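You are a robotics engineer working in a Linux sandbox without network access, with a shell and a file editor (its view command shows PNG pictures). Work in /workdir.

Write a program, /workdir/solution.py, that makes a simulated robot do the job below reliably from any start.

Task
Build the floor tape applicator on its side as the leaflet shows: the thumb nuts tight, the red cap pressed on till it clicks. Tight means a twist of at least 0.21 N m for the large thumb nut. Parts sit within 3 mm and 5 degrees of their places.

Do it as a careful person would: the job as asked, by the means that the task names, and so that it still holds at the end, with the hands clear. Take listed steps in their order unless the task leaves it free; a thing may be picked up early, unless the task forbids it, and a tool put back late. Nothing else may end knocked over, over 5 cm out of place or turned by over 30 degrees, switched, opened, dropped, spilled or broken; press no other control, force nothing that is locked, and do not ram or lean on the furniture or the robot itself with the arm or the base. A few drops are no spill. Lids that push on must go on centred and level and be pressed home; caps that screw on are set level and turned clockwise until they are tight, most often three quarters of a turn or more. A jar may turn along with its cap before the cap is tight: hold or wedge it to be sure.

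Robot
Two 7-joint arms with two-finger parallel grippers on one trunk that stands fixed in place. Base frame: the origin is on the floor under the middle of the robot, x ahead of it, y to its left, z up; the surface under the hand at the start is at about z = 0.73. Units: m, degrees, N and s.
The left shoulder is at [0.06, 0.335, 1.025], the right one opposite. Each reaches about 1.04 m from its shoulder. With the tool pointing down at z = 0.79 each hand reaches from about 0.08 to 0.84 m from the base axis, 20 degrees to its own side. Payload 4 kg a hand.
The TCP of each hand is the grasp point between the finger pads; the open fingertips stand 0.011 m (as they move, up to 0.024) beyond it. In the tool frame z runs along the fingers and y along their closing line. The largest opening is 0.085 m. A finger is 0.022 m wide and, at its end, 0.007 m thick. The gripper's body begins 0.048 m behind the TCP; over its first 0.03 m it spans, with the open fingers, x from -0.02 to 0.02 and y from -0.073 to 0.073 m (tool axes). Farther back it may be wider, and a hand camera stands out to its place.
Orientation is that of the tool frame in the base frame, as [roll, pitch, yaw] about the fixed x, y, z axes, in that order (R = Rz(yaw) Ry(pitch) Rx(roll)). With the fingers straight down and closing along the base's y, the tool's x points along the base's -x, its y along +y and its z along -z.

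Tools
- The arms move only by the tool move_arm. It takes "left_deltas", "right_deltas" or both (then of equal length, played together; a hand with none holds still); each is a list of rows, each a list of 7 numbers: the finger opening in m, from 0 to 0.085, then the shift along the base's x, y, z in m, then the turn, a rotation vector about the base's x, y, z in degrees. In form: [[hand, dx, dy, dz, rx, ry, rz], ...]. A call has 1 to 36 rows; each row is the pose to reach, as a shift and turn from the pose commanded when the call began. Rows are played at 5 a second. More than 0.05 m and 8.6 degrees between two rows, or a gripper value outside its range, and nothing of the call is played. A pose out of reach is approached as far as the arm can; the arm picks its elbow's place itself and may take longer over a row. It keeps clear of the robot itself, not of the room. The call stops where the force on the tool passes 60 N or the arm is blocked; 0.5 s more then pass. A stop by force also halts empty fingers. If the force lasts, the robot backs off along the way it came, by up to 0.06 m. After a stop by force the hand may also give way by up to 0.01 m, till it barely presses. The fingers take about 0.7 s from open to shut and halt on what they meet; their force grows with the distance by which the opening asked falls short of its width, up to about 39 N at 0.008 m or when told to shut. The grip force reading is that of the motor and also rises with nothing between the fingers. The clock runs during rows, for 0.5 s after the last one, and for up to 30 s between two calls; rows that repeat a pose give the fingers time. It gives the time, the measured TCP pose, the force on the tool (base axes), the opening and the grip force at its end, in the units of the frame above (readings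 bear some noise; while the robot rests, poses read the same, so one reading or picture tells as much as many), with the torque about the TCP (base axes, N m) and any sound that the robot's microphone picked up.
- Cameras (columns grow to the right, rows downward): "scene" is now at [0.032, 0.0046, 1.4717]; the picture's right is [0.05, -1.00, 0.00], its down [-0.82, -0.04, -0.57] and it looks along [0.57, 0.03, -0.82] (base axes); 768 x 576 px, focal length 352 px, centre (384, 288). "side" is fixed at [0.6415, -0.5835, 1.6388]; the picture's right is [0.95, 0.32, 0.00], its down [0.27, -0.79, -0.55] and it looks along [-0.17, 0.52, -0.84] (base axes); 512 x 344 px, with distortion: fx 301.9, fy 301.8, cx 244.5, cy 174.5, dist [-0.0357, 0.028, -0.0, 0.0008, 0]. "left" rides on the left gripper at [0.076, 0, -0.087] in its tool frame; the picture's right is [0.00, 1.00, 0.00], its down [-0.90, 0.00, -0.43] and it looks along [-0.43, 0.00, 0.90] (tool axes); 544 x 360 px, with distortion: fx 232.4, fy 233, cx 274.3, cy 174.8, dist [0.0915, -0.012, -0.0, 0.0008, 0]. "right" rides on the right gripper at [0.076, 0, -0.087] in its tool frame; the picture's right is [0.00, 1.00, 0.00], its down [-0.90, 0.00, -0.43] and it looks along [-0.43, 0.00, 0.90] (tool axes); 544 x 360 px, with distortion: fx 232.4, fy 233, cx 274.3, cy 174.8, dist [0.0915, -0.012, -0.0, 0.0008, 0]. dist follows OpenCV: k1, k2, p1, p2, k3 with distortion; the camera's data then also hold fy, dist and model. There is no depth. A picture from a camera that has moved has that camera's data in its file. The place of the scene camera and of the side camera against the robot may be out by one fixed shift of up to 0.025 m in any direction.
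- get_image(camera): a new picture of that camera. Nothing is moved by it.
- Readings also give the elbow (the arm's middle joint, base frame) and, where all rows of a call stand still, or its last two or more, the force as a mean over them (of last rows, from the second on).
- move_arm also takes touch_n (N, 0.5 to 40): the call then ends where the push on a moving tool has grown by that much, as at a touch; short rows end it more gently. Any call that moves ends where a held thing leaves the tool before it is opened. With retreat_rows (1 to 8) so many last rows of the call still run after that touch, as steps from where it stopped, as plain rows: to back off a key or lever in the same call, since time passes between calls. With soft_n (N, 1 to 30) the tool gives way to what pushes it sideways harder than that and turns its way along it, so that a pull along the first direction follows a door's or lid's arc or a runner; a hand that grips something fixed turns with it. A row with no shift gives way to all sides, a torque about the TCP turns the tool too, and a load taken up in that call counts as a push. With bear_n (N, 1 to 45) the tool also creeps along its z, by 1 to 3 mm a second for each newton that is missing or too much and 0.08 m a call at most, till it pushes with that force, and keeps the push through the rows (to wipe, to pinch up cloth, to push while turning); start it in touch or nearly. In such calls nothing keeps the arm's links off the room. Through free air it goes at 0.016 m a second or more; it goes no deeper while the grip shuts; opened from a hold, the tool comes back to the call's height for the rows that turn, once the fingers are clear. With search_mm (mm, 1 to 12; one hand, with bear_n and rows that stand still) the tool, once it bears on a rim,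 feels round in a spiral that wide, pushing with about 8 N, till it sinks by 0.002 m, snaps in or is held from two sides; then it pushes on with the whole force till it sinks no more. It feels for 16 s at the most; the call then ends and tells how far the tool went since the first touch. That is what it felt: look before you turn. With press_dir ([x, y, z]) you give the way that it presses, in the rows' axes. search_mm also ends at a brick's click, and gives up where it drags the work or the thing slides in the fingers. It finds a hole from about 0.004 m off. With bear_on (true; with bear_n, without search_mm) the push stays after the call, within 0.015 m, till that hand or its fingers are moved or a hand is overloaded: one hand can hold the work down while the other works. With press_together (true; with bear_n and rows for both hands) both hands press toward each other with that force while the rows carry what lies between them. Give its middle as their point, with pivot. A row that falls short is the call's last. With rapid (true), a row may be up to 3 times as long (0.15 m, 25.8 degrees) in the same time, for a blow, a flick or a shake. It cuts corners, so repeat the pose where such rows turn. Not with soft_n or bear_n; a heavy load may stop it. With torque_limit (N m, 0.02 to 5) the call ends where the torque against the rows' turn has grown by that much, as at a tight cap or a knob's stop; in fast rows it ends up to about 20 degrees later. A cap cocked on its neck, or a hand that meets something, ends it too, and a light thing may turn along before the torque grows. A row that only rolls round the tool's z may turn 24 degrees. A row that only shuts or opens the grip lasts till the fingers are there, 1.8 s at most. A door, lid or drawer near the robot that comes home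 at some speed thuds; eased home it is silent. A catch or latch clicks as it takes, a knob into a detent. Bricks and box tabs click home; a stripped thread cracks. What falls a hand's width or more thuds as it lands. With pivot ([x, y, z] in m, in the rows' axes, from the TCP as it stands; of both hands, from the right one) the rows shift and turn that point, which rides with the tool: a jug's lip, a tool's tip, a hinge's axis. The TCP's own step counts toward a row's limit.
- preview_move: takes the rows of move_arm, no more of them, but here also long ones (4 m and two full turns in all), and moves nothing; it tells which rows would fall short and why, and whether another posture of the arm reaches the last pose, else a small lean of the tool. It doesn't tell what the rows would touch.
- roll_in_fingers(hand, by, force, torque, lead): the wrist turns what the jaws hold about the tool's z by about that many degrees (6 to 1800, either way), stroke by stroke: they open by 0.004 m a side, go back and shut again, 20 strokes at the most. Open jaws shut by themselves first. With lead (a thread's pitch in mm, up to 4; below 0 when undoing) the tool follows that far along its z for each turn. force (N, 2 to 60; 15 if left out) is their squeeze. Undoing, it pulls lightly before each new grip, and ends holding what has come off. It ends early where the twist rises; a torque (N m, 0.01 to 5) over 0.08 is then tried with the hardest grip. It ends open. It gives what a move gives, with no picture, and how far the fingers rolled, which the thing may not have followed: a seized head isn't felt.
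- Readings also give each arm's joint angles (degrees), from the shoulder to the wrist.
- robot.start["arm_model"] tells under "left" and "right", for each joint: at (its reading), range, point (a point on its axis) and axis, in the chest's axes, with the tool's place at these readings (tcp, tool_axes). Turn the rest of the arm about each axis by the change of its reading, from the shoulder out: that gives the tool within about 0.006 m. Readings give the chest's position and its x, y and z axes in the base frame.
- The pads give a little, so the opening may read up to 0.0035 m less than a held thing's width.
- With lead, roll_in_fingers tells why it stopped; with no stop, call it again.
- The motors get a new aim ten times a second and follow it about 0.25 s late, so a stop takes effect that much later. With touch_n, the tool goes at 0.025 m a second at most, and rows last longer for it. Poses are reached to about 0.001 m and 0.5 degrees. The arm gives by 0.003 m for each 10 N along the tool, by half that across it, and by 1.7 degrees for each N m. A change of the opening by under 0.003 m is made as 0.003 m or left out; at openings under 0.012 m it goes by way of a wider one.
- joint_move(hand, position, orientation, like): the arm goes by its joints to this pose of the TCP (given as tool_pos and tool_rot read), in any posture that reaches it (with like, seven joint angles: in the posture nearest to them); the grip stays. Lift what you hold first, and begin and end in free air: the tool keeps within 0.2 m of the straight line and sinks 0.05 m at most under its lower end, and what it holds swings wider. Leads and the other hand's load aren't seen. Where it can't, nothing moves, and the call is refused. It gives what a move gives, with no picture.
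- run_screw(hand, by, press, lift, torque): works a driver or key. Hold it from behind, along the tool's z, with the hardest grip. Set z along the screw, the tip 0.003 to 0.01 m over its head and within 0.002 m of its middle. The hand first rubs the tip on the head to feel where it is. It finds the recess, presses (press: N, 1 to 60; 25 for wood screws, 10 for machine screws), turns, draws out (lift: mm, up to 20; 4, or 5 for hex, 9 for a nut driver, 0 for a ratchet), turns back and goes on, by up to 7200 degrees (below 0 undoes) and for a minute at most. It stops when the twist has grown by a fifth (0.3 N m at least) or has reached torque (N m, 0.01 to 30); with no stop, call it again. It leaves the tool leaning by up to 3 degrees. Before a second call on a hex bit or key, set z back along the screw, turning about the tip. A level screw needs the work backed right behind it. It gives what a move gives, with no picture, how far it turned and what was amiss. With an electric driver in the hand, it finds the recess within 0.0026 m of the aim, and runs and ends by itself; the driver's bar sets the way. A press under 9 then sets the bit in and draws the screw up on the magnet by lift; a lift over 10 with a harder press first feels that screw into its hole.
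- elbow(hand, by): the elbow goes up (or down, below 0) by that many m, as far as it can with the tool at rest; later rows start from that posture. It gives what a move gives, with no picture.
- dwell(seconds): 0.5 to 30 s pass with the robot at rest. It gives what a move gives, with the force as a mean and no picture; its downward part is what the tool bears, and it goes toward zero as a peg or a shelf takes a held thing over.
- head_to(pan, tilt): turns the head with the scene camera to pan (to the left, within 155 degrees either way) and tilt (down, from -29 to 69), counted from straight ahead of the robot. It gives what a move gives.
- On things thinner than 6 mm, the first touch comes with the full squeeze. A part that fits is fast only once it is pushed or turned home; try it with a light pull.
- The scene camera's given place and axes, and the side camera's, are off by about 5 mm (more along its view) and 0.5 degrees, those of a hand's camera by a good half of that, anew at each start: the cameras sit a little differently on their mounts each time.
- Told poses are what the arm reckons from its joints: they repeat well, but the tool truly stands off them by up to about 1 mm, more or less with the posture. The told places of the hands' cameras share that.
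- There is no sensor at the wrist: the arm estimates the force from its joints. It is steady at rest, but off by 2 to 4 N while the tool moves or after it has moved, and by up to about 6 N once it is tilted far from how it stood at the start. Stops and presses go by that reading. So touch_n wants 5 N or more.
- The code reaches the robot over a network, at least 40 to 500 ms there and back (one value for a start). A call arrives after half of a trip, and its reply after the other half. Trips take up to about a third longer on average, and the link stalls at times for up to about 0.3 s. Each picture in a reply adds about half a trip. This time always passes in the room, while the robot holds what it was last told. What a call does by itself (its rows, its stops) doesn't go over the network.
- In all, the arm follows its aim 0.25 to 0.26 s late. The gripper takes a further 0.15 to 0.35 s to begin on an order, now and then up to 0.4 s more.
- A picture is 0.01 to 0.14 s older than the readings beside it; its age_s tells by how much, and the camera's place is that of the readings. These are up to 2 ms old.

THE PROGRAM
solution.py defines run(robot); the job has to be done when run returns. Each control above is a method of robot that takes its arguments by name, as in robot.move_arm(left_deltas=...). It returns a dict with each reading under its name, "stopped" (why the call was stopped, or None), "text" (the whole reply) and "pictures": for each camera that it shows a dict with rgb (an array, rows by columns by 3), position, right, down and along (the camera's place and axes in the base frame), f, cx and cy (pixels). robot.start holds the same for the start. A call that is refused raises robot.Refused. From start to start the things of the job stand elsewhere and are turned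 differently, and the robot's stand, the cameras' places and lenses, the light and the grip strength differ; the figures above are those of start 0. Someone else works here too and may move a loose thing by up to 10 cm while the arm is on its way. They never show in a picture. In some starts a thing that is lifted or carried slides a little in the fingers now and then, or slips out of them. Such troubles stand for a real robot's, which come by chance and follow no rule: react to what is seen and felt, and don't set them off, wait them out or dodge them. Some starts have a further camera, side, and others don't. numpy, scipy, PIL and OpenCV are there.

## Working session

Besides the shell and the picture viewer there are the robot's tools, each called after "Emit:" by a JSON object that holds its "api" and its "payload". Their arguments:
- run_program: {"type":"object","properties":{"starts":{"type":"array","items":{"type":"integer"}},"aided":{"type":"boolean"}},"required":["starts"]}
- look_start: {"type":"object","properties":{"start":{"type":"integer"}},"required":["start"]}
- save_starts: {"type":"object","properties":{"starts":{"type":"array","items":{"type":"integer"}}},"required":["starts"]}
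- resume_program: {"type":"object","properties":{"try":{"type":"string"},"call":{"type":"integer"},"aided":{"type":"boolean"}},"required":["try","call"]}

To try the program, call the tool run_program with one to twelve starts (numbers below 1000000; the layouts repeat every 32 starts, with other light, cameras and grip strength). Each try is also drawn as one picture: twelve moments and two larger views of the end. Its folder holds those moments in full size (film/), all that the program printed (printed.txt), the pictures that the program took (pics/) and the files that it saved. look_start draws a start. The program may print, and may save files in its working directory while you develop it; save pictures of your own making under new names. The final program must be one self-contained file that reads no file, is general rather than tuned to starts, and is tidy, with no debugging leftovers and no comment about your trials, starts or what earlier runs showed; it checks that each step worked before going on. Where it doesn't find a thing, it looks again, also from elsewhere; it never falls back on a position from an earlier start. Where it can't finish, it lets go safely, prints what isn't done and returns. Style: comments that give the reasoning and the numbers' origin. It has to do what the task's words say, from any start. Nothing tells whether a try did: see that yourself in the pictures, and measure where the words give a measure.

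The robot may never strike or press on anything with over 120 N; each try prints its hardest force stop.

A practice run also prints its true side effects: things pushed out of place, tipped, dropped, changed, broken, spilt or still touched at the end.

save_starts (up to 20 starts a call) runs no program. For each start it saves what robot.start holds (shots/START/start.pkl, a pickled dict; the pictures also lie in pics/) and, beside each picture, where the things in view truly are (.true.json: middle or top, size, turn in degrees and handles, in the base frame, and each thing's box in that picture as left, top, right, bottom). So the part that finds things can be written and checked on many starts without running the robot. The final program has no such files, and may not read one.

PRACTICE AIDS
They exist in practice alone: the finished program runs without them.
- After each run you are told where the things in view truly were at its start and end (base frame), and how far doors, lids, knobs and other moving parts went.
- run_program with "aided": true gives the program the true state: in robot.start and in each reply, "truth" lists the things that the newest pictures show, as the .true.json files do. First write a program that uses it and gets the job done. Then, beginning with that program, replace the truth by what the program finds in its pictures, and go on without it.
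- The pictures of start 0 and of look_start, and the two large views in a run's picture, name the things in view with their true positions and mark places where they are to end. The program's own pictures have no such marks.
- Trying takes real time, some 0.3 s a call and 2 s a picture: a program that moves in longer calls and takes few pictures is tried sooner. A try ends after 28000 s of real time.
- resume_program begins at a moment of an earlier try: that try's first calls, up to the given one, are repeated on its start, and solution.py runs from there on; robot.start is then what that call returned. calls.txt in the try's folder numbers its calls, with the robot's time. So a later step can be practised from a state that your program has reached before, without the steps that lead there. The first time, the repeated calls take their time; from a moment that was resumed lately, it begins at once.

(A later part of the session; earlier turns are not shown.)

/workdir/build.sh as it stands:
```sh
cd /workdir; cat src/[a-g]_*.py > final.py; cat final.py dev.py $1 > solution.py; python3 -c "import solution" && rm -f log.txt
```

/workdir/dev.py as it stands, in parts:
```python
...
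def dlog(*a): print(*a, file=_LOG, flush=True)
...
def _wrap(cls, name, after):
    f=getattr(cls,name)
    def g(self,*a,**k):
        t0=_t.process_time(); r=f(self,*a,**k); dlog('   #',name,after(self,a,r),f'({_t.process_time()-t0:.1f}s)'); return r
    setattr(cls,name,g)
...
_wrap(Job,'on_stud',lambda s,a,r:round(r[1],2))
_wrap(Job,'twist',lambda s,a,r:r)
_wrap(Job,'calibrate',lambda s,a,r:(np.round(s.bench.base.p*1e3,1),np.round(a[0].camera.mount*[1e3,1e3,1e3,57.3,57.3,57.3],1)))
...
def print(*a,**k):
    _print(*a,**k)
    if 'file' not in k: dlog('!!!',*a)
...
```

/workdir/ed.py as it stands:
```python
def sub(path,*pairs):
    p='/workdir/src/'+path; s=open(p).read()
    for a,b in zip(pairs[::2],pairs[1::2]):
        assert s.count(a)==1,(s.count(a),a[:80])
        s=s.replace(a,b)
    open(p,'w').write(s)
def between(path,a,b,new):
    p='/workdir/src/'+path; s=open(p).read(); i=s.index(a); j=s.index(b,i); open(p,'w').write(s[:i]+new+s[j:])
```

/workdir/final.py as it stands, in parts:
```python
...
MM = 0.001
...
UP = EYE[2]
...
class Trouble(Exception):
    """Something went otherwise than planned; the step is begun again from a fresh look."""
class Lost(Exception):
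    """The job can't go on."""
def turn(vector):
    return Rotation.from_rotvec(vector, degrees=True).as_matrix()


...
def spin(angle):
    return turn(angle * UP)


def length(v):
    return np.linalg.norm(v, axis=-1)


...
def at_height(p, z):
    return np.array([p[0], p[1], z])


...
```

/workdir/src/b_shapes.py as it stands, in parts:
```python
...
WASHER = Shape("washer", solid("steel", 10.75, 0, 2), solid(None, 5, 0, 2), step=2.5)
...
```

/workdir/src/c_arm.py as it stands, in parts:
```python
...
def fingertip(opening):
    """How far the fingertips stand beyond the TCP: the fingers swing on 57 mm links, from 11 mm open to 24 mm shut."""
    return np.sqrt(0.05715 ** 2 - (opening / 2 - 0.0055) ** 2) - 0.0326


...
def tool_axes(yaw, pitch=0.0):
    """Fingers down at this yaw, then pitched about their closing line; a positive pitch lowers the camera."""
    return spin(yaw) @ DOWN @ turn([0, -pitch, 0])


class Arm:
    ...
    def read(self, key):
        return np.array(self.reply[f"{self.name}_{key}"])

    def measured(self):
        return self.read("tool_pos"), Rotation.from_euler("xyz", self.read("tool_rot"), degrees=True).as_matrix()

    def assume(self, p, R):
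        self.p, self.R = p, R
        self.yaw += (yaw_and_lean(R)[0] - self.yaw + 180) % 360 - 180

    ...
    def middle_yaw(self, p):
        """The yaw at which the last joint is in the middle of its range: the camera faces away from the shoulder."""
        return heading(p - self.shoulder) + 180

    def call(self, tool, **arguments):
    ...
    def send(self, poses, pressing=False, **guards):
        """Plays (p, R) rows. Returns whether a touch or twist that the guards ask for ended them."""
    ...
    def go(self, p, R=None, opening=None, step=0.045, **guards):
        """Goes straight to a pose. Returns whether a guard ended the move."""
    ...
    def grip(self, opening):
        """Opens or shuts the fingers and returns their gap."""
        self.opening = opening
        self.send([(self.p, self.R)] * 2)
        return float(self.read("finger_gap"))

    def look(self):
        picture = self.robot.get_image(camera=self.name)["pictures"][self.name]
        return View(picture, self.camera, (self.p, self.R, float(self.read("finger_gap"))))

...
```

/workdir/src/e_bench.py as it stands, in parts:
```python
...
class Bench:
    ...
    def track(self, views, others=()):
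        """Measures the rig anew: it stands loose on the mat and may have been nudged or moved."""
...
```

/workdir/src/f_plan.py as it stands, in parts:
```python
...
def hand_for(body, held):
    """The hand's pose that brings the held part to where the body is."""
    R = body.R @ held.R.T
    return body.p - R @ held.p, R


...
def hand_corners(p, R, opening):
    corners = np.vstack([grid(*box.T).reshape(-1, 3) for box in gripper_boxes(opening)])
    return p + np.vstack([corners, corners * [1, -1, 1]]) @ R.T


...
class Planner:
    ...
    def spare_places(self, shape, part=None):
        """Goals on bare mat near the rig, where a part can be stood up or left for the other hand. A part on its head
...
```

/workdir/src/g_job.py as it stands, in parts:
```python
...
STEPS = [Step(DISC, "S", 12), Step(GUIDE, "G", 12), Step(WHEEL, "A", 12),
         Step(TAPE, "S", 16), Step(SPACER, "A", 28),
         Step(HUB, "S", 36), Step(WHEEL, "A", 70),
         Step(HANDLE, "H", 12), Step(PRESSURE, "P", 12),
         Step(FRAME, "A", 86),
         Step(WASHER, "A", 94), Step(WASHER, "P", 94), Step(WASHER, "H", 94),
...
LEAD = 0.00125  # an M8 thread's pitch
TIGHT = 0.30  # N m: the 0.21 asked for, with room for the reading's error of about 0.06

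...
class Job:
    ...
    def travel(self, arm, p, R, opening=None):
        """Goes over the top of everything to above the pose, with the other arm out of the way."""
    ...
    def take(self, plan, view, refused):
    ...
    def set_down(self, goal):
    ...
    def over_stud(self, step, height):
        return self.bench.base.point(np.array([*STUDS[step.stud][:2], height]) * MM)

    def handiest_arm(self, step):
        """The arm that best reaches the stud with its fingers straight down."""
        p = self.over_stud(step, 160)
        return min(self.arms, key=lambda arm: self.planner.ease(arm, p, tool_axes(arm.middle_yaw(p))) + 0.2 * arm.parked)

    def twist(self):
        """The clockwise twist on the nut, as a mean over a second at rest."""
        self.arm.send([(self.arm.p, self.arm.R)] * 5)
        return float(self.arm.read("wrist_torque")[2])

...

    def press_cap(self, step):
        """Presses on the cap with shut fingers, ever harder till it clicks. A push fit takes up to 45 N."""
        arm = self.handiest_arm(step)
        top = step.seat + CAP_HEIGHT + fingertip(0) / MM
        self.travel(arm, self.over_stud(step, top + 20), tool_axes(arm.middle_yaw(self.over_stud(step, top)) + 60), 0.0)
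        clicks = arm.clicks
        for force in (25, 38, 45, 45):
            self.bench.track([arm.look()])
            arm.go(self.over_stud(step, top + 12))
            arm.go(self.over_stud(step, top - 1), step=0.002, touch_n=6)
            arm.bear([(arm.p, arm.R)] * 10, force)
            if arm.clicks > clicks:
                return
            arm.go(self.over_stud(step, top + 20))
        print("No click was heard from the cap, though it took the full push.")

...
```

```bash
cd /workdir && python3 - <<'E'
from ed import *
between('g_job.py','    def twist(self','    def press_cap(self','''    def takes_twist(self, zero):
        """Turns the nut on in small steps and never back, as the hand springs back after a stop by torque.

        Returns whether it got tight. A weak grip slips at 0.3 to 0.45 N m, and then shows that much over many steps.
        """
        arm, twists = self.arm, []
        for _ in range(18):
            arm.send([(arm.p, spin(-3) @ arm.R)] * 3, pressing=True, keep=True)
            twists.append(arm.read("wrist_torque")[2] - zero)
            if len(twists) > 1 and twists[-1] > TIGHT and twists[-2] > TIGHT - 0.1:
                return True
            if len(twists) >= 10 and max(twists[-4:]) < 0.15:
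                return False
        return np.mean(sorted(twists[-10:])[5:]) > 0.28

    def tighten(self, step):
        """Turns the nut clockwise in strokes of 260 degrees, the most that the last joint allows, till it is tight."""
        bench, arm, width = self.bench, self.handiest_arm(step), 0.029
        # The fingertips stay 3 mm over the nut's seat, so that the pads hold it over all of its way down.
        height = step.seat + 3 + fingertip(width) / MM
        start = arm.middle_yaw(self.over_stud(step, height)) + 130
        self.travel(arm, self.over_stud(step, height), tool_axes(start), width + 0.012)
        idle = [0.0]  # the reading's bias, from the strokes in which the nut runs free
        for _ in range(16):  # the thread is 6 turns long
            # A grip beside the nut's axis drags the rig, so the rig is measured before each stroke.
            bench.track([arm.look()])
            p = self.over_stud(step, height)
            if length((p - arm.p)[:2]) > 0.005:
                self.travel(arm, p, tool_axes(start))
                continue
            if arm.go(p, step=0.004, touch_n=10):
                raise Trouble("a finger met something beside the nut")
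            if not width - 0.005 < arm.grip(0.0) < width + 0.003:
                raise Trouble(f"the nut on {step.stud} isn't between the fingers")
            tight = False
            while arm.yaw > start - 245 and not tight:
                rows = [(p - (start - yaw) / 360 * LEAD * UP, tool_axes(yaw)) for yaw in np.arange(arm.yaw, start - 261, -10)]
                if arm.send(rows, torque_limit=0.22):
                    if arm.yaw < start - 215:
                        break  # too near the joint's stop to go on in steps
                    tight = self.takes_twist(np.median(idle))
                else:
                    idle.append(min(arm.read("wrist_torque")[2], 0.1))
            arm.grip(width + 0.012)
            if tight:
                return
            arm.send([(p, tool_axes(yaw)) for yaw in np.linspace(arm.yaw, start, 14)])
        raise Trouble(f"the nut on {step.stud} doesn't get tight")

''')
sub('g_job.py','''TIGHT = 0.30  # N m: the 0.21 asked for, with room for the reading's error of about 0.06''','''TIGHT = 0.38  # N m: the 0.21 asked for, with room for the reading's error of up to 0.15''',
'''            arm.send([(arm.p, spin(-3) @ arm.R)] * 3, pressing=True, keep=True)''','''            pose = arm.p, spin(-3) @ arm.R
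            arm.send([pose] * 3, pressing=True)
            arm.assume(*pose)  # the next step counts from what it was told, not from where the twist has let it get''',
'''        clicks = arm.clicks
        for force in (25, 38, 45, 45):''','''        clicks = arm.clicks
        for force in (28, 45, 45):''',
'''        print("No click was heard from the cap, though it took the full push.")''','''        if not any(arm.clicks for arm in self.arms):
            print("No click was heard from the cap, though it took the full push.")''')
s=open('dev.py').read()
s=s.replace("_wrap(Job,'twist',lambda s,a,r:r)","_wrap(Job,'takes_twist',lambda s,a,r:(round(a[0],2),r))")
open('dev.py','w').write(s)
E
cat > exp7.py <<'E'
def _exp(self,n,step):
    step=STEPS[10]; b=self.bench
    part=min([x for x in b.loose if x.shape is WASHER],key=lambda x:x.p[1]); arm=self.arms[1]
    def tr(tag):
        arm.look(); T=min([t for t in _SHOTS[-1]['truth'] if 'washer' in t['name']],key=lambda t:length(np.array(t['centre'])-arm.p)); dlog('   >>',tag,T['centre'],T['tilt']); return np.array(T['centre'])
    plan=self.planner.plan([arm],[part],self.planner.spare_places(WASHER,part),[])
    self.travel(arm,*hand_for(plan.body,plan.held),0.05); self.take(plan,arm.look(),[]); self.set_down(plan.goal)
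    R0=arm.R
    for force,pitch,roll,cl in [(8,0,0,0),(20,0,0,0),(35,0,0,0),(20,0,0,20),(35,0,0,20),(10,-20,0,0),(25,-20,0,0),(10,-45,0,0),(25,-45,0,0),(10,0,6,0),(25,0,6,0),(10,0,15,0)]:
        dlog('== variant',force,pitch,roll,cl)
        c=tr('before'); R=R0@turn([0,-pitch,0])@turn([roll,0,0]); op=0.03
        tipc=np.array([0.011*np.sign(R[2,0])*-1*(pitch!=0),0,fingertip(0.0215)])
        p=at_height(c,b.mat_z)-R@tipc
        p=p+(b.mat_z+0.0005-hand_corners(p,R,op)[:,2].min())*UP
        try:
            arm.go(p+0.02*UP,R,op); arm.go(p,step=0.003)
            arm.send([(arm.p,arm.R)]*8,bear_n=force,press_dir=[0,0,-1],bear_on=False) if 0 else None
            rows=[[op,0,0,0,0,0,0]]*10+[[float(x),0,0,0,0,0,0] for x in np.linspace(op,cl*MM,4)]+[[cl*MM,0,0,0,0,0,0]]*5
            arm.call('move_arm',right_deltas=rows,bear_n=force,press_dir=[0,0,-1]); arm.opening=cl*MM; arm.assume(*arm.measured()); tr('closed')
            low,rise=arm.p,0.0006*force
            for _ in range(8):
                arm.send([(arm.p+s*rise*UP,arm.R) for s in(0.5,1)],pressing=True); rise=0.0025
                if arm.p[2]>low[2]+0.0012: break
            arm.go(p+0.02*UP,step=0.004); tr('lifted')
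            if arm.read('finger_gap')>0.015 and cl>0: arm.grip(0); tr('squeezed')
            arm.go(p+0.001*UP,step=0.004)
        except Trouble as t: dlog('trouble',t)
        arm.grip(0.032); arm.go(p+0.04*UP); arm.go(arm.p,R0)
    raise Lost('exp')
_do3=Job.do
def _pick(self,n,step):
    k=self.robot.start['left_tool_pos']
    return (_exp if length(np.array(k)-_K)<0.002 else _do3)(self,n,step)
Job.do=_pick
_K=np.array( [0.4566, 0.0551, 1.0068] )
E
./build.sh exp7.py
```

```text
(no output)
```

Emit:
{"api": "run_program", "payload": {"starts": [13,0,4,6,8,9,14], "aided": true}}

```text
start 13: the program ran to its end; ended at 384 s after 189 calls; force stops 1, the hardest at 60 N; side effects: none; picture: runs/025_start13/film.png
truly, at the start (base frame, m): applicator wheel middle [0.663, 0.334, 0.748], turned -58.0 degrees; applicator wheel middle [0.666, 0.177, 0.748], turned 171.0 degrees; axle spacer middle [0.659, 0.095, 0.761], turned 162.0 degrees; pressure roller middle [0.479, -0.241, 0.777], turned 6.0 degrees; guide roller middle [0.4, -0.295, 0.777], turned 106.0 degrees; spool disc middle [0.578, -0.33, 0.75], turned -90.0 degrees; blue court tape roll middle [0.381, -0.496, 0.765], turned 1.0 degrees; spool hub middle [0.578, -0.455, 0.765], turned -90.0 degrees; applicator handle middle [0.573, 0.264, 0.777], turned -90.0 degrees; side frame middle [0.446, 0.245, 0.752], turned -90.0 degrees; steel washer middle [0.668, -0.095, 0.749], turned -90.0 degrees; steel washer middle [0.668, -0.15, 0.749], turned -90.0 degrees; steel washer middle [0.668, -0.205, 0.749], turned -90.0 degrees; large thumb nut middle [0.609, -0.143, 0.747], turned -22.0 degrees; large thumb nut middle [0.696, -0.347, 0.747], turned -146.0 degrees; large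 thumb nut middle [0.668, -0.401, 0.747], turned -90.0 degrees
truly, at the end (base frame, m): applicator wheel middle [0.663, 0.334, 0.748], turned -58.0 degrees; applicator wheel middle [0.666, 0.177, 0.748], turned 171.0 degrees; axle spacer middle [0.659, 0.095, 0.761], turned 162.0 degrees; pressure roller middle [0.479, -0.241, 0.777], turned 6.0 degrees; guide roller middle [0.4, -0.295, 0.777], turned 106.0 degrees; spool disc middle [0.578, -0.33, 0.75], turned -90.0 degrees; blue court tape roll middle [0.381, -0.496, 0.765], turned 1.0 degrees; spool hub middle [0.578, -0.455, 0.765], turned -90.0 degrees; applicator handle middle [0.573, 0.264, 0.777], turned -90.0 degrees; side frame middle [0.446, 0.245, 0.752], turned -90.0 degrees; steel washer middle [0.668, -0.095, 0.749], turned -90.0 degrees; steel washer middle [0.668, -0.15, 0.749], turned -90.0 degrees; steel washer middle [0.459, -0.38, 0.741], turned -109.0 degrees; large thumb nut middle [0.609, -0.143, 0.747], turned -22.0 degrees; large thumb nut middle [0.696, -0.347, 0.747], turned -146.0 degrees; large thumb nut middle [0.668, -0.401, 0.747], turned -90.0 degrees
Stopped: exp. Not done: spool disc on S, guide roller on G, wheel on A, tape roll on S, spacer on A, spool hub on S, wheel on A, handle on H, pressure roller on P, side frame on A, washer on A, washer on P, washer on H, red cap on S, thumb nut on A, thumb nut on P, thumb nut on H

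start 0: the program ran to its end; ended at 1855 s after 907 calls; force stops 0; side effects: none; picture: runs/025_start0/film.png
truly, at the start (base frame, m): applicator wheel middle [0.72, 0.432, 0.743], turned -86.0 degrees; applicator wheel middle [0.682, 0.314, 0.748], turned -172.0 degrees; axle spacer middle [0.686, 0.247, 0.761], turned -58.0 degrees; pressure roller middle [0.442, -0.18, 0.777], turned 92.0 degrees; guide roller middle [0.381, -0.235, 0.777], turned 75.0 degrees; spool disc middle [0.578, -0.23, 0.75], turned -90.0 degrees; blue court tape roll middle [0.425, -0.363, 0.765], turned -4.0 degrees; spool hub middle [0.625, -0.384, 0.765], turned 79.0 degrees; applicator handle middle [0.573, 0.364, 0.777], turned -90.0 degrees; side frame middle [0.446, 0.345, 0.752], turned -90.0 degrees; steel washer middle [0.668, 0.005, 0.749], turned -90.0 degrees; steel washer middle [0.668, -0.05, 0.749], turned -90.0 degrees; steel washer middle [0.668, -0.105, 0.749], turned -90.0 degrees; large thumb nut middle [0.605, 0.039, 0.747], turned 105.0 degrees; large thumb nut middle [0.656, -0.215, 0.747], turned 109.0 degrees; large thumb nut middle [0.668, -0.301, 0.747], turned -90.0 degrees
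truly, at the end (base frame, m): applicator wheel middle [0.447, 0.103, 0.818], turned -91.0 degrees; applicator wheel middle [0.447, 0.103, 0.76], turned -159.0 degrees; axle spacer middle [0.447, 0.103, 0.789], turned -59.0 degrees; pressure roller middle [0.432, -0.076, 0.789], turned 73.0 degrees; guide roller middle [0.438, -0.001, 0.789], turned -4.0 degrees; spool disc middle [0.535, 0.003, 0.762], turned -70.0 degrees; blue court tape roll middle [0.536, 0.003, 0.781], turned 23.0 degrees; spool hub middle [0.536, 0.003, 0.801], turned 105.0 degrees; applicator handle middle [0.6, 0.154, 0.789], turned 42.0 degrees; side frame middle [0.49, 0.016, 0.83], turned -94.0 degrees; steel washer middle [0.546, 0.107, 0.835], turned -103.0 degrees; steel washer middle [0.431, -0.076, 0.835], turned -41.0 degrees; steel washer middle [0.446, 0.104, 0.835], turned 169.0 degrees; large thumb nut middle [0.547, 0.107, 0.843], turned -46.0 degrees; large thumb nut middle [0.446, 0.104, 0.844], turned -15.0 degrees; large thumb nut middle [0.431, -0.076, 0.844], turned -139.0 degrees
red cap on S: the right arm was stopped: stopped in row 7 (right hand): the held thing left the tool; the commanded pose is now the measured one
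red cap on S: the right arm was stopped: stopped in row 6 (right hand): the held thing left the tool; the commanded pose is now the measured one
thumb nut on A: the thumb nut on A isn't home
thumb nut on A: the thumb nut on A isn't home
The applicator is built.
While withdrawing: move_arm was refused: row 1 steps farther than a row can; nothing moved

start 4: the program ran to its end; ended at 1410 s after 674 calls; force stops 0; side effects: none; picture: runs/025_start4/film.png
truly, at the start (base frame, m): applicator wheel middle [0.645, 0.096, 0.748], turned -3.0 degrees; applicator wheel middle [0.668, 0.289, 0.748], turned 5.0 degrees; axle spacer middle [0.684, 0.202, 0.761], turned -38.0 degrees; pressure roller middle [0.473, -0.235, 0.777], turned -90.0 degrees; guide roller middle [0.386, -0.18, 0.777], turned 105.0 degrees; spool disc middle [0.567, -0.284, 0.75], turned 85.0 degrees; blue court tape roll middle [0.391, -0.366, 0.765], turned -67.0 degrees; spool hub middle [0.578, -0.405, 0.765], turned -90.0 degrees; applicator handle middle [0.573, 0.314, 0.777], turned -90.0 degrees; side frame middle [0.446, 0.295, 0.752], turned -90.0 degrees; steel washer middle [0.668, -0.045, 0.749], turned -90.0 degrees; steel washer middle [0.668, -0.1, 0.749], turned -90.0 degrees; steel washer middle [0.668, -0.155, 0.749], turned -90.0 degrees; large thumb nut middle [0.684, -0.203, 0.747], turned -37.0 degrees; large thumb nut middle [0.653, -0.287, 0.747], turned -172.0 degrees; large thumb nut middle [0.668, -0.351, 0.747], turned -90.0 degrees
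truly, at the end (base frame, m): applicator wheel middle [0.442, 0.053, 0.818], turned 10.0 degrees; applicator wheel middle [0.442, 0.053, 0.76], turned 20.0 degrees; axle spacer middle [0.442, 0.053, 0.789], turned -24.0 degrees; pressure roller middle [0.433, -0.126, 0.789], turned -107.0 degrees; guide roller middle [0.437, -0.052, 0.789], turned 66.0 degrees; spool disc middle [0.534, -0.044, 0.762], turned 112.0 degrees; blue court tape roll middle [0.535, -0.043, 0.781], turned -38.0 degrees; spool hub middle [0.534, -0.044, 0.801], turned -61.0 degrees; applicator handle middle [0.593, 0.11, 0.789], turned 44.0 degrees; side frame middle [0.488, -0.033, 0.83], turned -91.0 degrees; steel washer middle [0.542, 0.06, 0.835], turned 164.0 degrees; steel washer middle [0.433, -0.127, 0.835], turned -39.0 degrees; steel washer middle [0.442, 0.053, 0.835], turned 149.0 degrees; large thumb nut middle [0.542, 0.061, 0.843], turned -156.0 degrees; large thumb nut middle [0.441, 0.053, 0.844], turned 67.0 degrees; large thumb nut middle [0.433, -0.127, 0.844], turned -107.0 degrees
The applicator is built.

start 6: the program ran to its end; ended at 1713 s after 890 calls; force stops 0; side effects: none; picture: runs/025_start6/film.png
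truly, at the start (base frame, m): applicator wheel middle [0.703, 0.37, 0.748], turned -90.0 degrees; applicator wheel middle [0.739, 0.27, 0.748], turned -162.0 degrees; axle spacer middle [0.772, 0.203, 0.738], turned -88.0 degrees; pressure roller middle [0.532, -0.186, 0.777], turned 92.0 degrees; guide roller middle [0.434, -0.135, 0.777], turned -150.0 degrees; spool disc middle [0.628, -0.28, 0.75], turned -90.0 degrees; blue court tape roll middle [0.474, -0.308, 0.765], turned -42.0 degrees; spool hub middle [0.628, -0.405, 0.765], turned -90.0 degrees; applicator handle middle [0.623, 0.313, 0.777], turned -90.0 degrees; side frame middle [0.496, 0.295, 0.752], turned -90.0 degrees; steel washer middle [0.718, -0.045, 0.749], turned -90.0 degrees; steel washer middle [0.718, -0.1, 0.749], turned -90.0 degrees; steel washer middle [0.718, -0.155, 0.749], turned -90.0 degrees; large thumb nut middle [0.726, -0.201, 0.747], turned 13.0 degrees; large thumb nut middle [0.718, -0.288, 0.747], turned -90.0 degrees; large thumb nut middle [0.755, -0.349, 0.744], turned 164.0 degrees
truly, at the end (base frame, m): applicator wheel middle [0.488, 0.05, 0.76], turned -90.0 degrees; applicator wheel middle [0.739, 0.27, 0.748], turned -162.0 degrees; axle spacer middle [0.557, 0.029, 0.756], turned -34.0 degrees; pressure roller middle [0.532, -0.186, 0.777], turned 92.0 degrees; guide roller middle [0.486, -0.055, 0.789], turned -151.0 degrees; spool disc middle [0.583, -0.044, 0.762], turned -60.0 degrees; blue court tape roll middle [0.584, -0.045, 0.781], turned -57.0 degrees; spool hub middle [0.628, -0.405, 0.765], turned -90.0 degrees; applicator handle middle [0.623, 0.313, 0.777], turned -90.0 degrees; side frame middle [0.496, 0.295, 0.752], turned -90.0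 degrees; steel washer middle [0.718, -0.045, 0.749], turned -90.0 degrees; steel washer middle [0.718, -0.1, 0.749], turned -90.0 degrees; steel washer middle [0.718, -0.155, 0.749], turned -90.0 degrees; large thumb nut middle [0.726, -0.201, 0.747], turned 13.0 degrees; large thumb nut middle [0.718, -0.288, 0.747], turned -90.0 degrees; large thumb nut middle [0.755, -0.349, 0.744], turned 164.0 degrees
spacer on A: the right arm was stopped: stopped in row 10 (right hand): the held thing left the tool; the commanded pose is now the measured one
spacer on A: there is no room to grip the spacer
spacer on A: the spacer isn't where it was
spacer on A: the spacer isn't where it was
spacer on A: the spacer isn't where it was
spacer on A: the spacer isn't where it was
spacer on A: the spacer isn't where it was
spacer on A: there is no room to grip the spacer
spacer on A: there is no room to grip the spacer
spacer on A: the spacer isn't where it was
spacer on A: the spacer isn't where it was
spacer on A: the spacer isn't where it was
Stopped: the spacer couldn't be put on A. Not done: spacer on A, spool hub on S, wheel on A, handle on H, pressure roller on P, side frame on A, washer on A, washer on P, washer on H, red cap on S, thumb nut on A, thumb nut on P, thumb nut on H

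start 8: the program ran to its end; ended at 500 s after 286 calls; force stops 0; side effects: none; picture: runs/025_start8/film.png
truly, at the start (base frame, m): applicator wheel middle [0.753, 0.32, 0.748], turned -90.0 degrees; applicator wheel middle [0.792, 0.221, 0.748], turned -72.0 degrees; axle spacer middle [0.741, 0.013, 0.761], turned -171.0 degrees; pressure roller middle [0.541, -0.252, 0.777], turned -167.0 degrees; guide roller middle [0.519, -0.32, 0.777], turned -46.0 degrees; spool disc middle [0.678, -0.33, 0.75], turned -90.0 degrees; blue court tape roll middle [0.502, -0.441, 0.765], turned -42.0 degrees; spool hub middle [0.678, -0.455, 0.765], turned -90.0 degrees; applicator handle middle [0.673, 0.264, 0.777], turned -90.0 degrees; side frame middle [0.546, 0.245, 0.752], turned -90.0 degrees; steel washer middle [0.768, -0.095, 0.749], turned -90.0 degrees; steel washer middle [0.768, -0.15, 0.749], turned -90.0 degrees; steel washer middle [0.768, -0.205, 0.749], turned -90.0 degrees; large thumb nut middle [0.736, -0.051, 0.747], turned 168.0 degrees; large thumb nut middle [0.767, -0.318, 0.747], turned -45.0 degrees; large thumb nut middle [0.768, -0.401, 0.747], turned -90.0 degrees
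truly, at the end (base frame, m): applicator wheel middle [0.535, -0.003, 0.76], turned -103.0 degrees; applicator wheel middle [0.792, 0.221, 0.748], turned -72.0 degrees; axle spacer middle [0.534, 0.011, 0.789], turned 82.0 degrees; pressure roller middle [0.541, -0.252, 0.777], turned -167.0 degrees; guide roller middle [0.535, -0.108, 0.789], turned -106.0 degrees; spool disc middle [0.632, -0.095, 0.762], turned -58.0 degrees; blue court tape roll middle [0.634, -0.095, 0.781], turned -101.0 degrees; spool hub middle [0.678, -0.455, 0.765], turned -90.0 degrees; applicator handle middle [0.673, 0.264, 0.777], turned -90.0 degrees; side frame middle [0.546, 0.245, 0.752], turned -90.0 degrees; steel washer middle [0.768, -0.095, 0.749], turned -90.0 degrees; steel washer middle [0.768, -0.15, 0.749], turned -90.0 degrees; steel washer middle [0.768, -0.205, 0.749], turned -90.0 degrees; large thumb nut middle [0.736, -0.051, 0.747], turned 168.0 degrees; large thumb nut middle [0.767, -0.318, 0.747], turned -45.0 degrees; large thumb nut middle [0.768, -0.401, 0.747], turned -90.0 degrees
spool disc on S: the spool disc isn't where it was
spacer on A: the spacer isn't on its stud
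spacer on A: there is no room to grip the spacer
spacer on A: there is no room to grip the spacer
spacer on A: there is no room to grip the spacer
Stopped: no spacer is to be found. Not done: spacer on A, spool hub on S, wheel on A, handle on H, pressure roller on P, side frame on A, washer on A, washer on P, washer on H, red cap on S, thumb nut on A, thumb nut on P, thumb nut on H

start 9: the program ran to its end; ended at 5270 s after 3167 calls; force stops 0; side effects: none; picture: runs/025_start9/film.png
truly, at the start (base frame, m): applicator wheel middle [0.603, 0.37, 0.748], turned -90.0 degrees; applicator wheel middle [0.642, 0.275, 0.748], turned -92.0 degrees; axle spacer middle [0.642, 0.162, 0.761], turned 21.0 degrees; pressure roller middle [0.434, -0.195, 0.777], turned -179.0 degrees; guide roller middle [0.363, -0.292, 0.777], turned 139.0 degrees; spool disc middle [0.528, -0.28, 0.75], turned -90.0 degrees; blue court tape roll middle [0.352, -0.467, 0.765], turned 116.0 degrees; spool hub middle [0.528, -0.405, 0.765], turned -90.0 degrees; applicator handle middle [0.523, 0.314, 0.777], turned -90.0 degrees; side frame middle [0.396, 0.295, 0.752], turned -90.0 degrees; steel washer middle [0.618, -0.045, 0.749], turned -90.0 degrees; steel washer middle [0.618, -0.1, 0.749], turned -90.0 degrees; steel washer middle [0.618, -0.155, 0.749], turned -90.0 degrees; large thumb nut middle [0.571, -0.125, 0.747], turned 134.0 degrees; large thumb nut middle [0.618, -0.288, 0.747], turned -90.0 degrees; large thumb nut middle [0.604, -0.429, 0.747], turned 100.0 degrees
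truly, at the end (base frame, m): applicator wheel middle [0.389, 0.051, 0.76], turned -89.0 degrees; applicator wheel middle [0.389, 0.05, 0.818], turned -74.0 degrees; axle spacer middle [0.389, 0.051, 0.789], turned 58.0 degrees; pressure roller middle [0.385, -0.129, 0.789], turned 165.0 degrees; guide roller middle [0.387, -0.054, 0.789], turned 124.0 degrees; spool disc middle [0.483, -0.044, 0.762], turned -60.0 degrees; blue court tape roll middle [0.483, -0.044, 0.781], turned 145.0 degrees; spool hub middle [0.483, -0.044, 0.801], turned -60.0 degrees; applicator handle middle [0.538, 0.111, 0.789], turned 45.0 degrees; side frame middle [0.436, -0.034, 0.83], turned -90.0 degrees; steel washer middle [0.388, 0.051, 0.835], turned -74.0 degrees; steel washer middle [0.488, 0.061, 0.835], turned 149.0 degrees; steel washer middle [0.384, -0.13, 0.835], turned -126.0 degrees; large thumb nut middle [0.571, -0.125, 0.747], turned 134.0 degrees; large thumb nut middle [0.618, -0.288, 0.747], turned -90.0 degrees; large thumb nut middle [0.604, -0.429, 0.747], turned 100.0 degrees
red cap on S: the red cap doesn't go on its stud
red cap on S: the red cap doesn't go on its stud
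red cap on S: the red cap doesn't go on its stud
red cap on S: the red cap doesn't go on its stud
red cap on S: the red cap isn't on its stud
red cap on S: there is no room to grip the red cap
red cap on S: the red cap doesn't stay where it was seen
red cap on S: the red cap doesn't stay where it was seen
red cap on S: the red cap doesn't stay where it was seen
red cap on S: the red cap doesn't stay where it was seen
red cap on S: the red cap doesn't stay where it was seen
Stopped: the red cap couldn't be put on S. Not done: red cap on S, thumb nut on A, thumb nut on P, thumb nut on H

start 14: the program ran to its end; ended at 769 s after 391 calls; force stops 0; side effects: none; picture: runs/025_start14/film.png
truly, at the start (base frame, m): applicator wheel middle [0.674, 0.127, 0.748], turned -92.0 degrees; applicator wheel middle [0.711, 0.286, 0.745], turned -170.0 degrees; axle spacer middle [0.669, 0.04, 0.761], turned 170.0 degrees; pressure roller middle [0.484, -0.19, 0.777], turned -99.0 degrees; guide roller middle [0.381, -0.145, 0.777], turned 2.0 degrees; spool disc middle [0.578, -0.28, 0.75], turned -90.0 degrees; blue court tape roll middle [0.382, -0.413, 0.765], turned -22.0 degrees; spool hub middle [0.564, -0.393, 0.765], turned 85.0 degrees; applicator handle middle [0.553, 0.4, 0.764], turned -96.0 degrees; side frame middle [0.446, 0.295, 0.752], turned -90.0 degrees; steel washer middle [0.668, -0.045, 0.749], turned -90.0 degrees; steel washer middle [0.668, -0.1, 0.749], turned -90.0 degrees; steel washer middle [0.668, -0.155, 0.749], turned -90.0 degrees; large thumb nut middle [0.614, -0.162, 0.747], turned -168.0 degrees; large thumb nut middle [0.668, -0.288, 0.747], turned -90.0 degrees; large thumb nut middle [0.667, -0.375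, 0.747], turned -177.0 degrees
truly, at the end (base frame, m): applicator wheel middle [0.474, 0.064, 0.76], turned -105.0 degrees; applicator wheel middle [0.587, 0.195, 0.748], turned 90.0 degrees; axle spacer middle [0.669, 0.04, 0.761], turned 170.0 degrees; pressure roller middle [0.484, -0.19, 0.777], turned -99.0 degrees; guide roller middle [0.434, -0.05, 0.789], turned -5.0 degrees; spool disc middle [0.531, -0.042, 0.762], turned -55.0 degrees; blue court tape roll middle [0.382, -0.413, 0.765], turned -22.0 degrees; spool hub middle [0.564, -0.393, 0.765], turned 85.0 degrees; applicator handle middle [0.552, 0.401, 0.764], turned -96.0 degrees; side frame middle [0.446, 0.295, 0.752], turned -90.0 degrees; steel washer middle [0.668, -0.045, 0.749], turned -90.0 degrees; steel washer middle [0.668, -0.1, 0.749], turned -90.0 degrees; steel washer middle [0.668, -0.155, 0.749], turned -90.0 degrees; large thumb nut middle [0.614, -0.162, 0.747], turned -168.0 degrees; large thumb nut middle [0.668, -0.288, 0.747], turned -90.0 degrees; large thumb nut middle [0.667, -0.375, 0.747], turned -177.0 degrees
wheel on A: the left arm was stopped: stopped in row 8 (left hand): the held thing left the tool; the commanded pose is now the measured one
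wheel on A: the wheel isn't on its stud
wheel on A: the wheel isn't down on its seat
wheel on A: the wheel doesn't go on its stud
wheel on A: the wheel isn't down on its seat
wheel on A: the wheel doesn't go on its stud
wheel on A: the wheel isn't down on its seat
wheel on A: the wheel doesn't go on its stud
wheel on A: the left arm was stopped: stopped in row 6 (left hand): the held thing left the tool; the commanded pose is now the measured one
Stopped: the wheel couldn't be put on A. Not done: wheel on A, tape roll on S, spacer on A, spool hub on S, wheel on A, handle on H, pressure roller on P, side frame on A, washer on A, washer on P, washer on H, red cap on S, thumb nut on A, thumb nut on P, thumb nut on H
```

```bash
cd /workdir && ls && wc -l src/*.py && cat build.sh && cat ll.sh lc.sh && ls runs | tail -20
```

```text
ba0.py
build.sh
core1.py
dev.py
ed.py
exp1.py
exp2.py
exp3.py
exp4.py
exp5.py
exp6.py
exp7.py
final.py
k0.py
lc.sh
lg.sh
lib.py
lib0.py
ll.sh
meas.py
mkres.py
mont.py
pics
res.py
rl.py
runs
shots
solution.py
src
start0
stop.py
t1.py
t10.py
t11.py
t12.py
t13.py
t14.py
t15.py
t16.py
t17.py
t18.py
t19.py
t2.py
t20.py
t21.py
t22.py
t23.py
t24.py
t25.py
t26.py
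t27.py
t28.py
t29.py
t3.py
t30.py
t31.py
t32.py
t33.py
t34.py
t4.py
t5.py
t6.py
tmp_e.py
tr.py
v
vis0.py
x.py
   73 src/a_head.py
  177 src/b_shapes.py
  208 src/c_arm.py
  270 src/d_view.py
  216 src/e_bench.py
  193 src/f_plan.py
  565 src/g_job.py
 1702 total
cd /workdir; cat src/[a-g]_*.py > final.py; cat final.py dev.py $1 > solution.py; python3 -c "import solution" && rm -f log.txt
# ll.sh RUN [from-step to-step] : compact log
awk -v a=${2:-0} -v b=${3:-99} '/^===/{n=$2} n>=a&&n<=b' runs/$1/log.txt | grep -v "\] look" | sed -E 's/ J \[[^]]*\] Ey [-0-9.]+//; s/ \([0-9.]+s\)$//; s/ move / /; s/\[ +/[/g; s/  +/ /g; s/-?180 0 //; s/ax\[0.0, 0.0, 1.0\]//' | cut -c1-190
# only the notes, stops and troubles
./ll.sh $1 $2 $3 | grep -v "^\[.*Tz [-0-9.]* g [0-9.]* [0-9.]* \({[^}]*} \)\?$" | sed -E 's/stopped in row ([0-9]+) \((left|right) hand\): the /STOP\1 /' | cut -c1-${4:-150}
019_start0
020_start0
021_start0
021_start4
022_start1
022_start13
023_start0
023_start1
023_start2
023_start3
023_start4
023_start5
024_start3
025_start0
025_start13
025_start14
025_start4
025_start6
025_start8
025_start9
```

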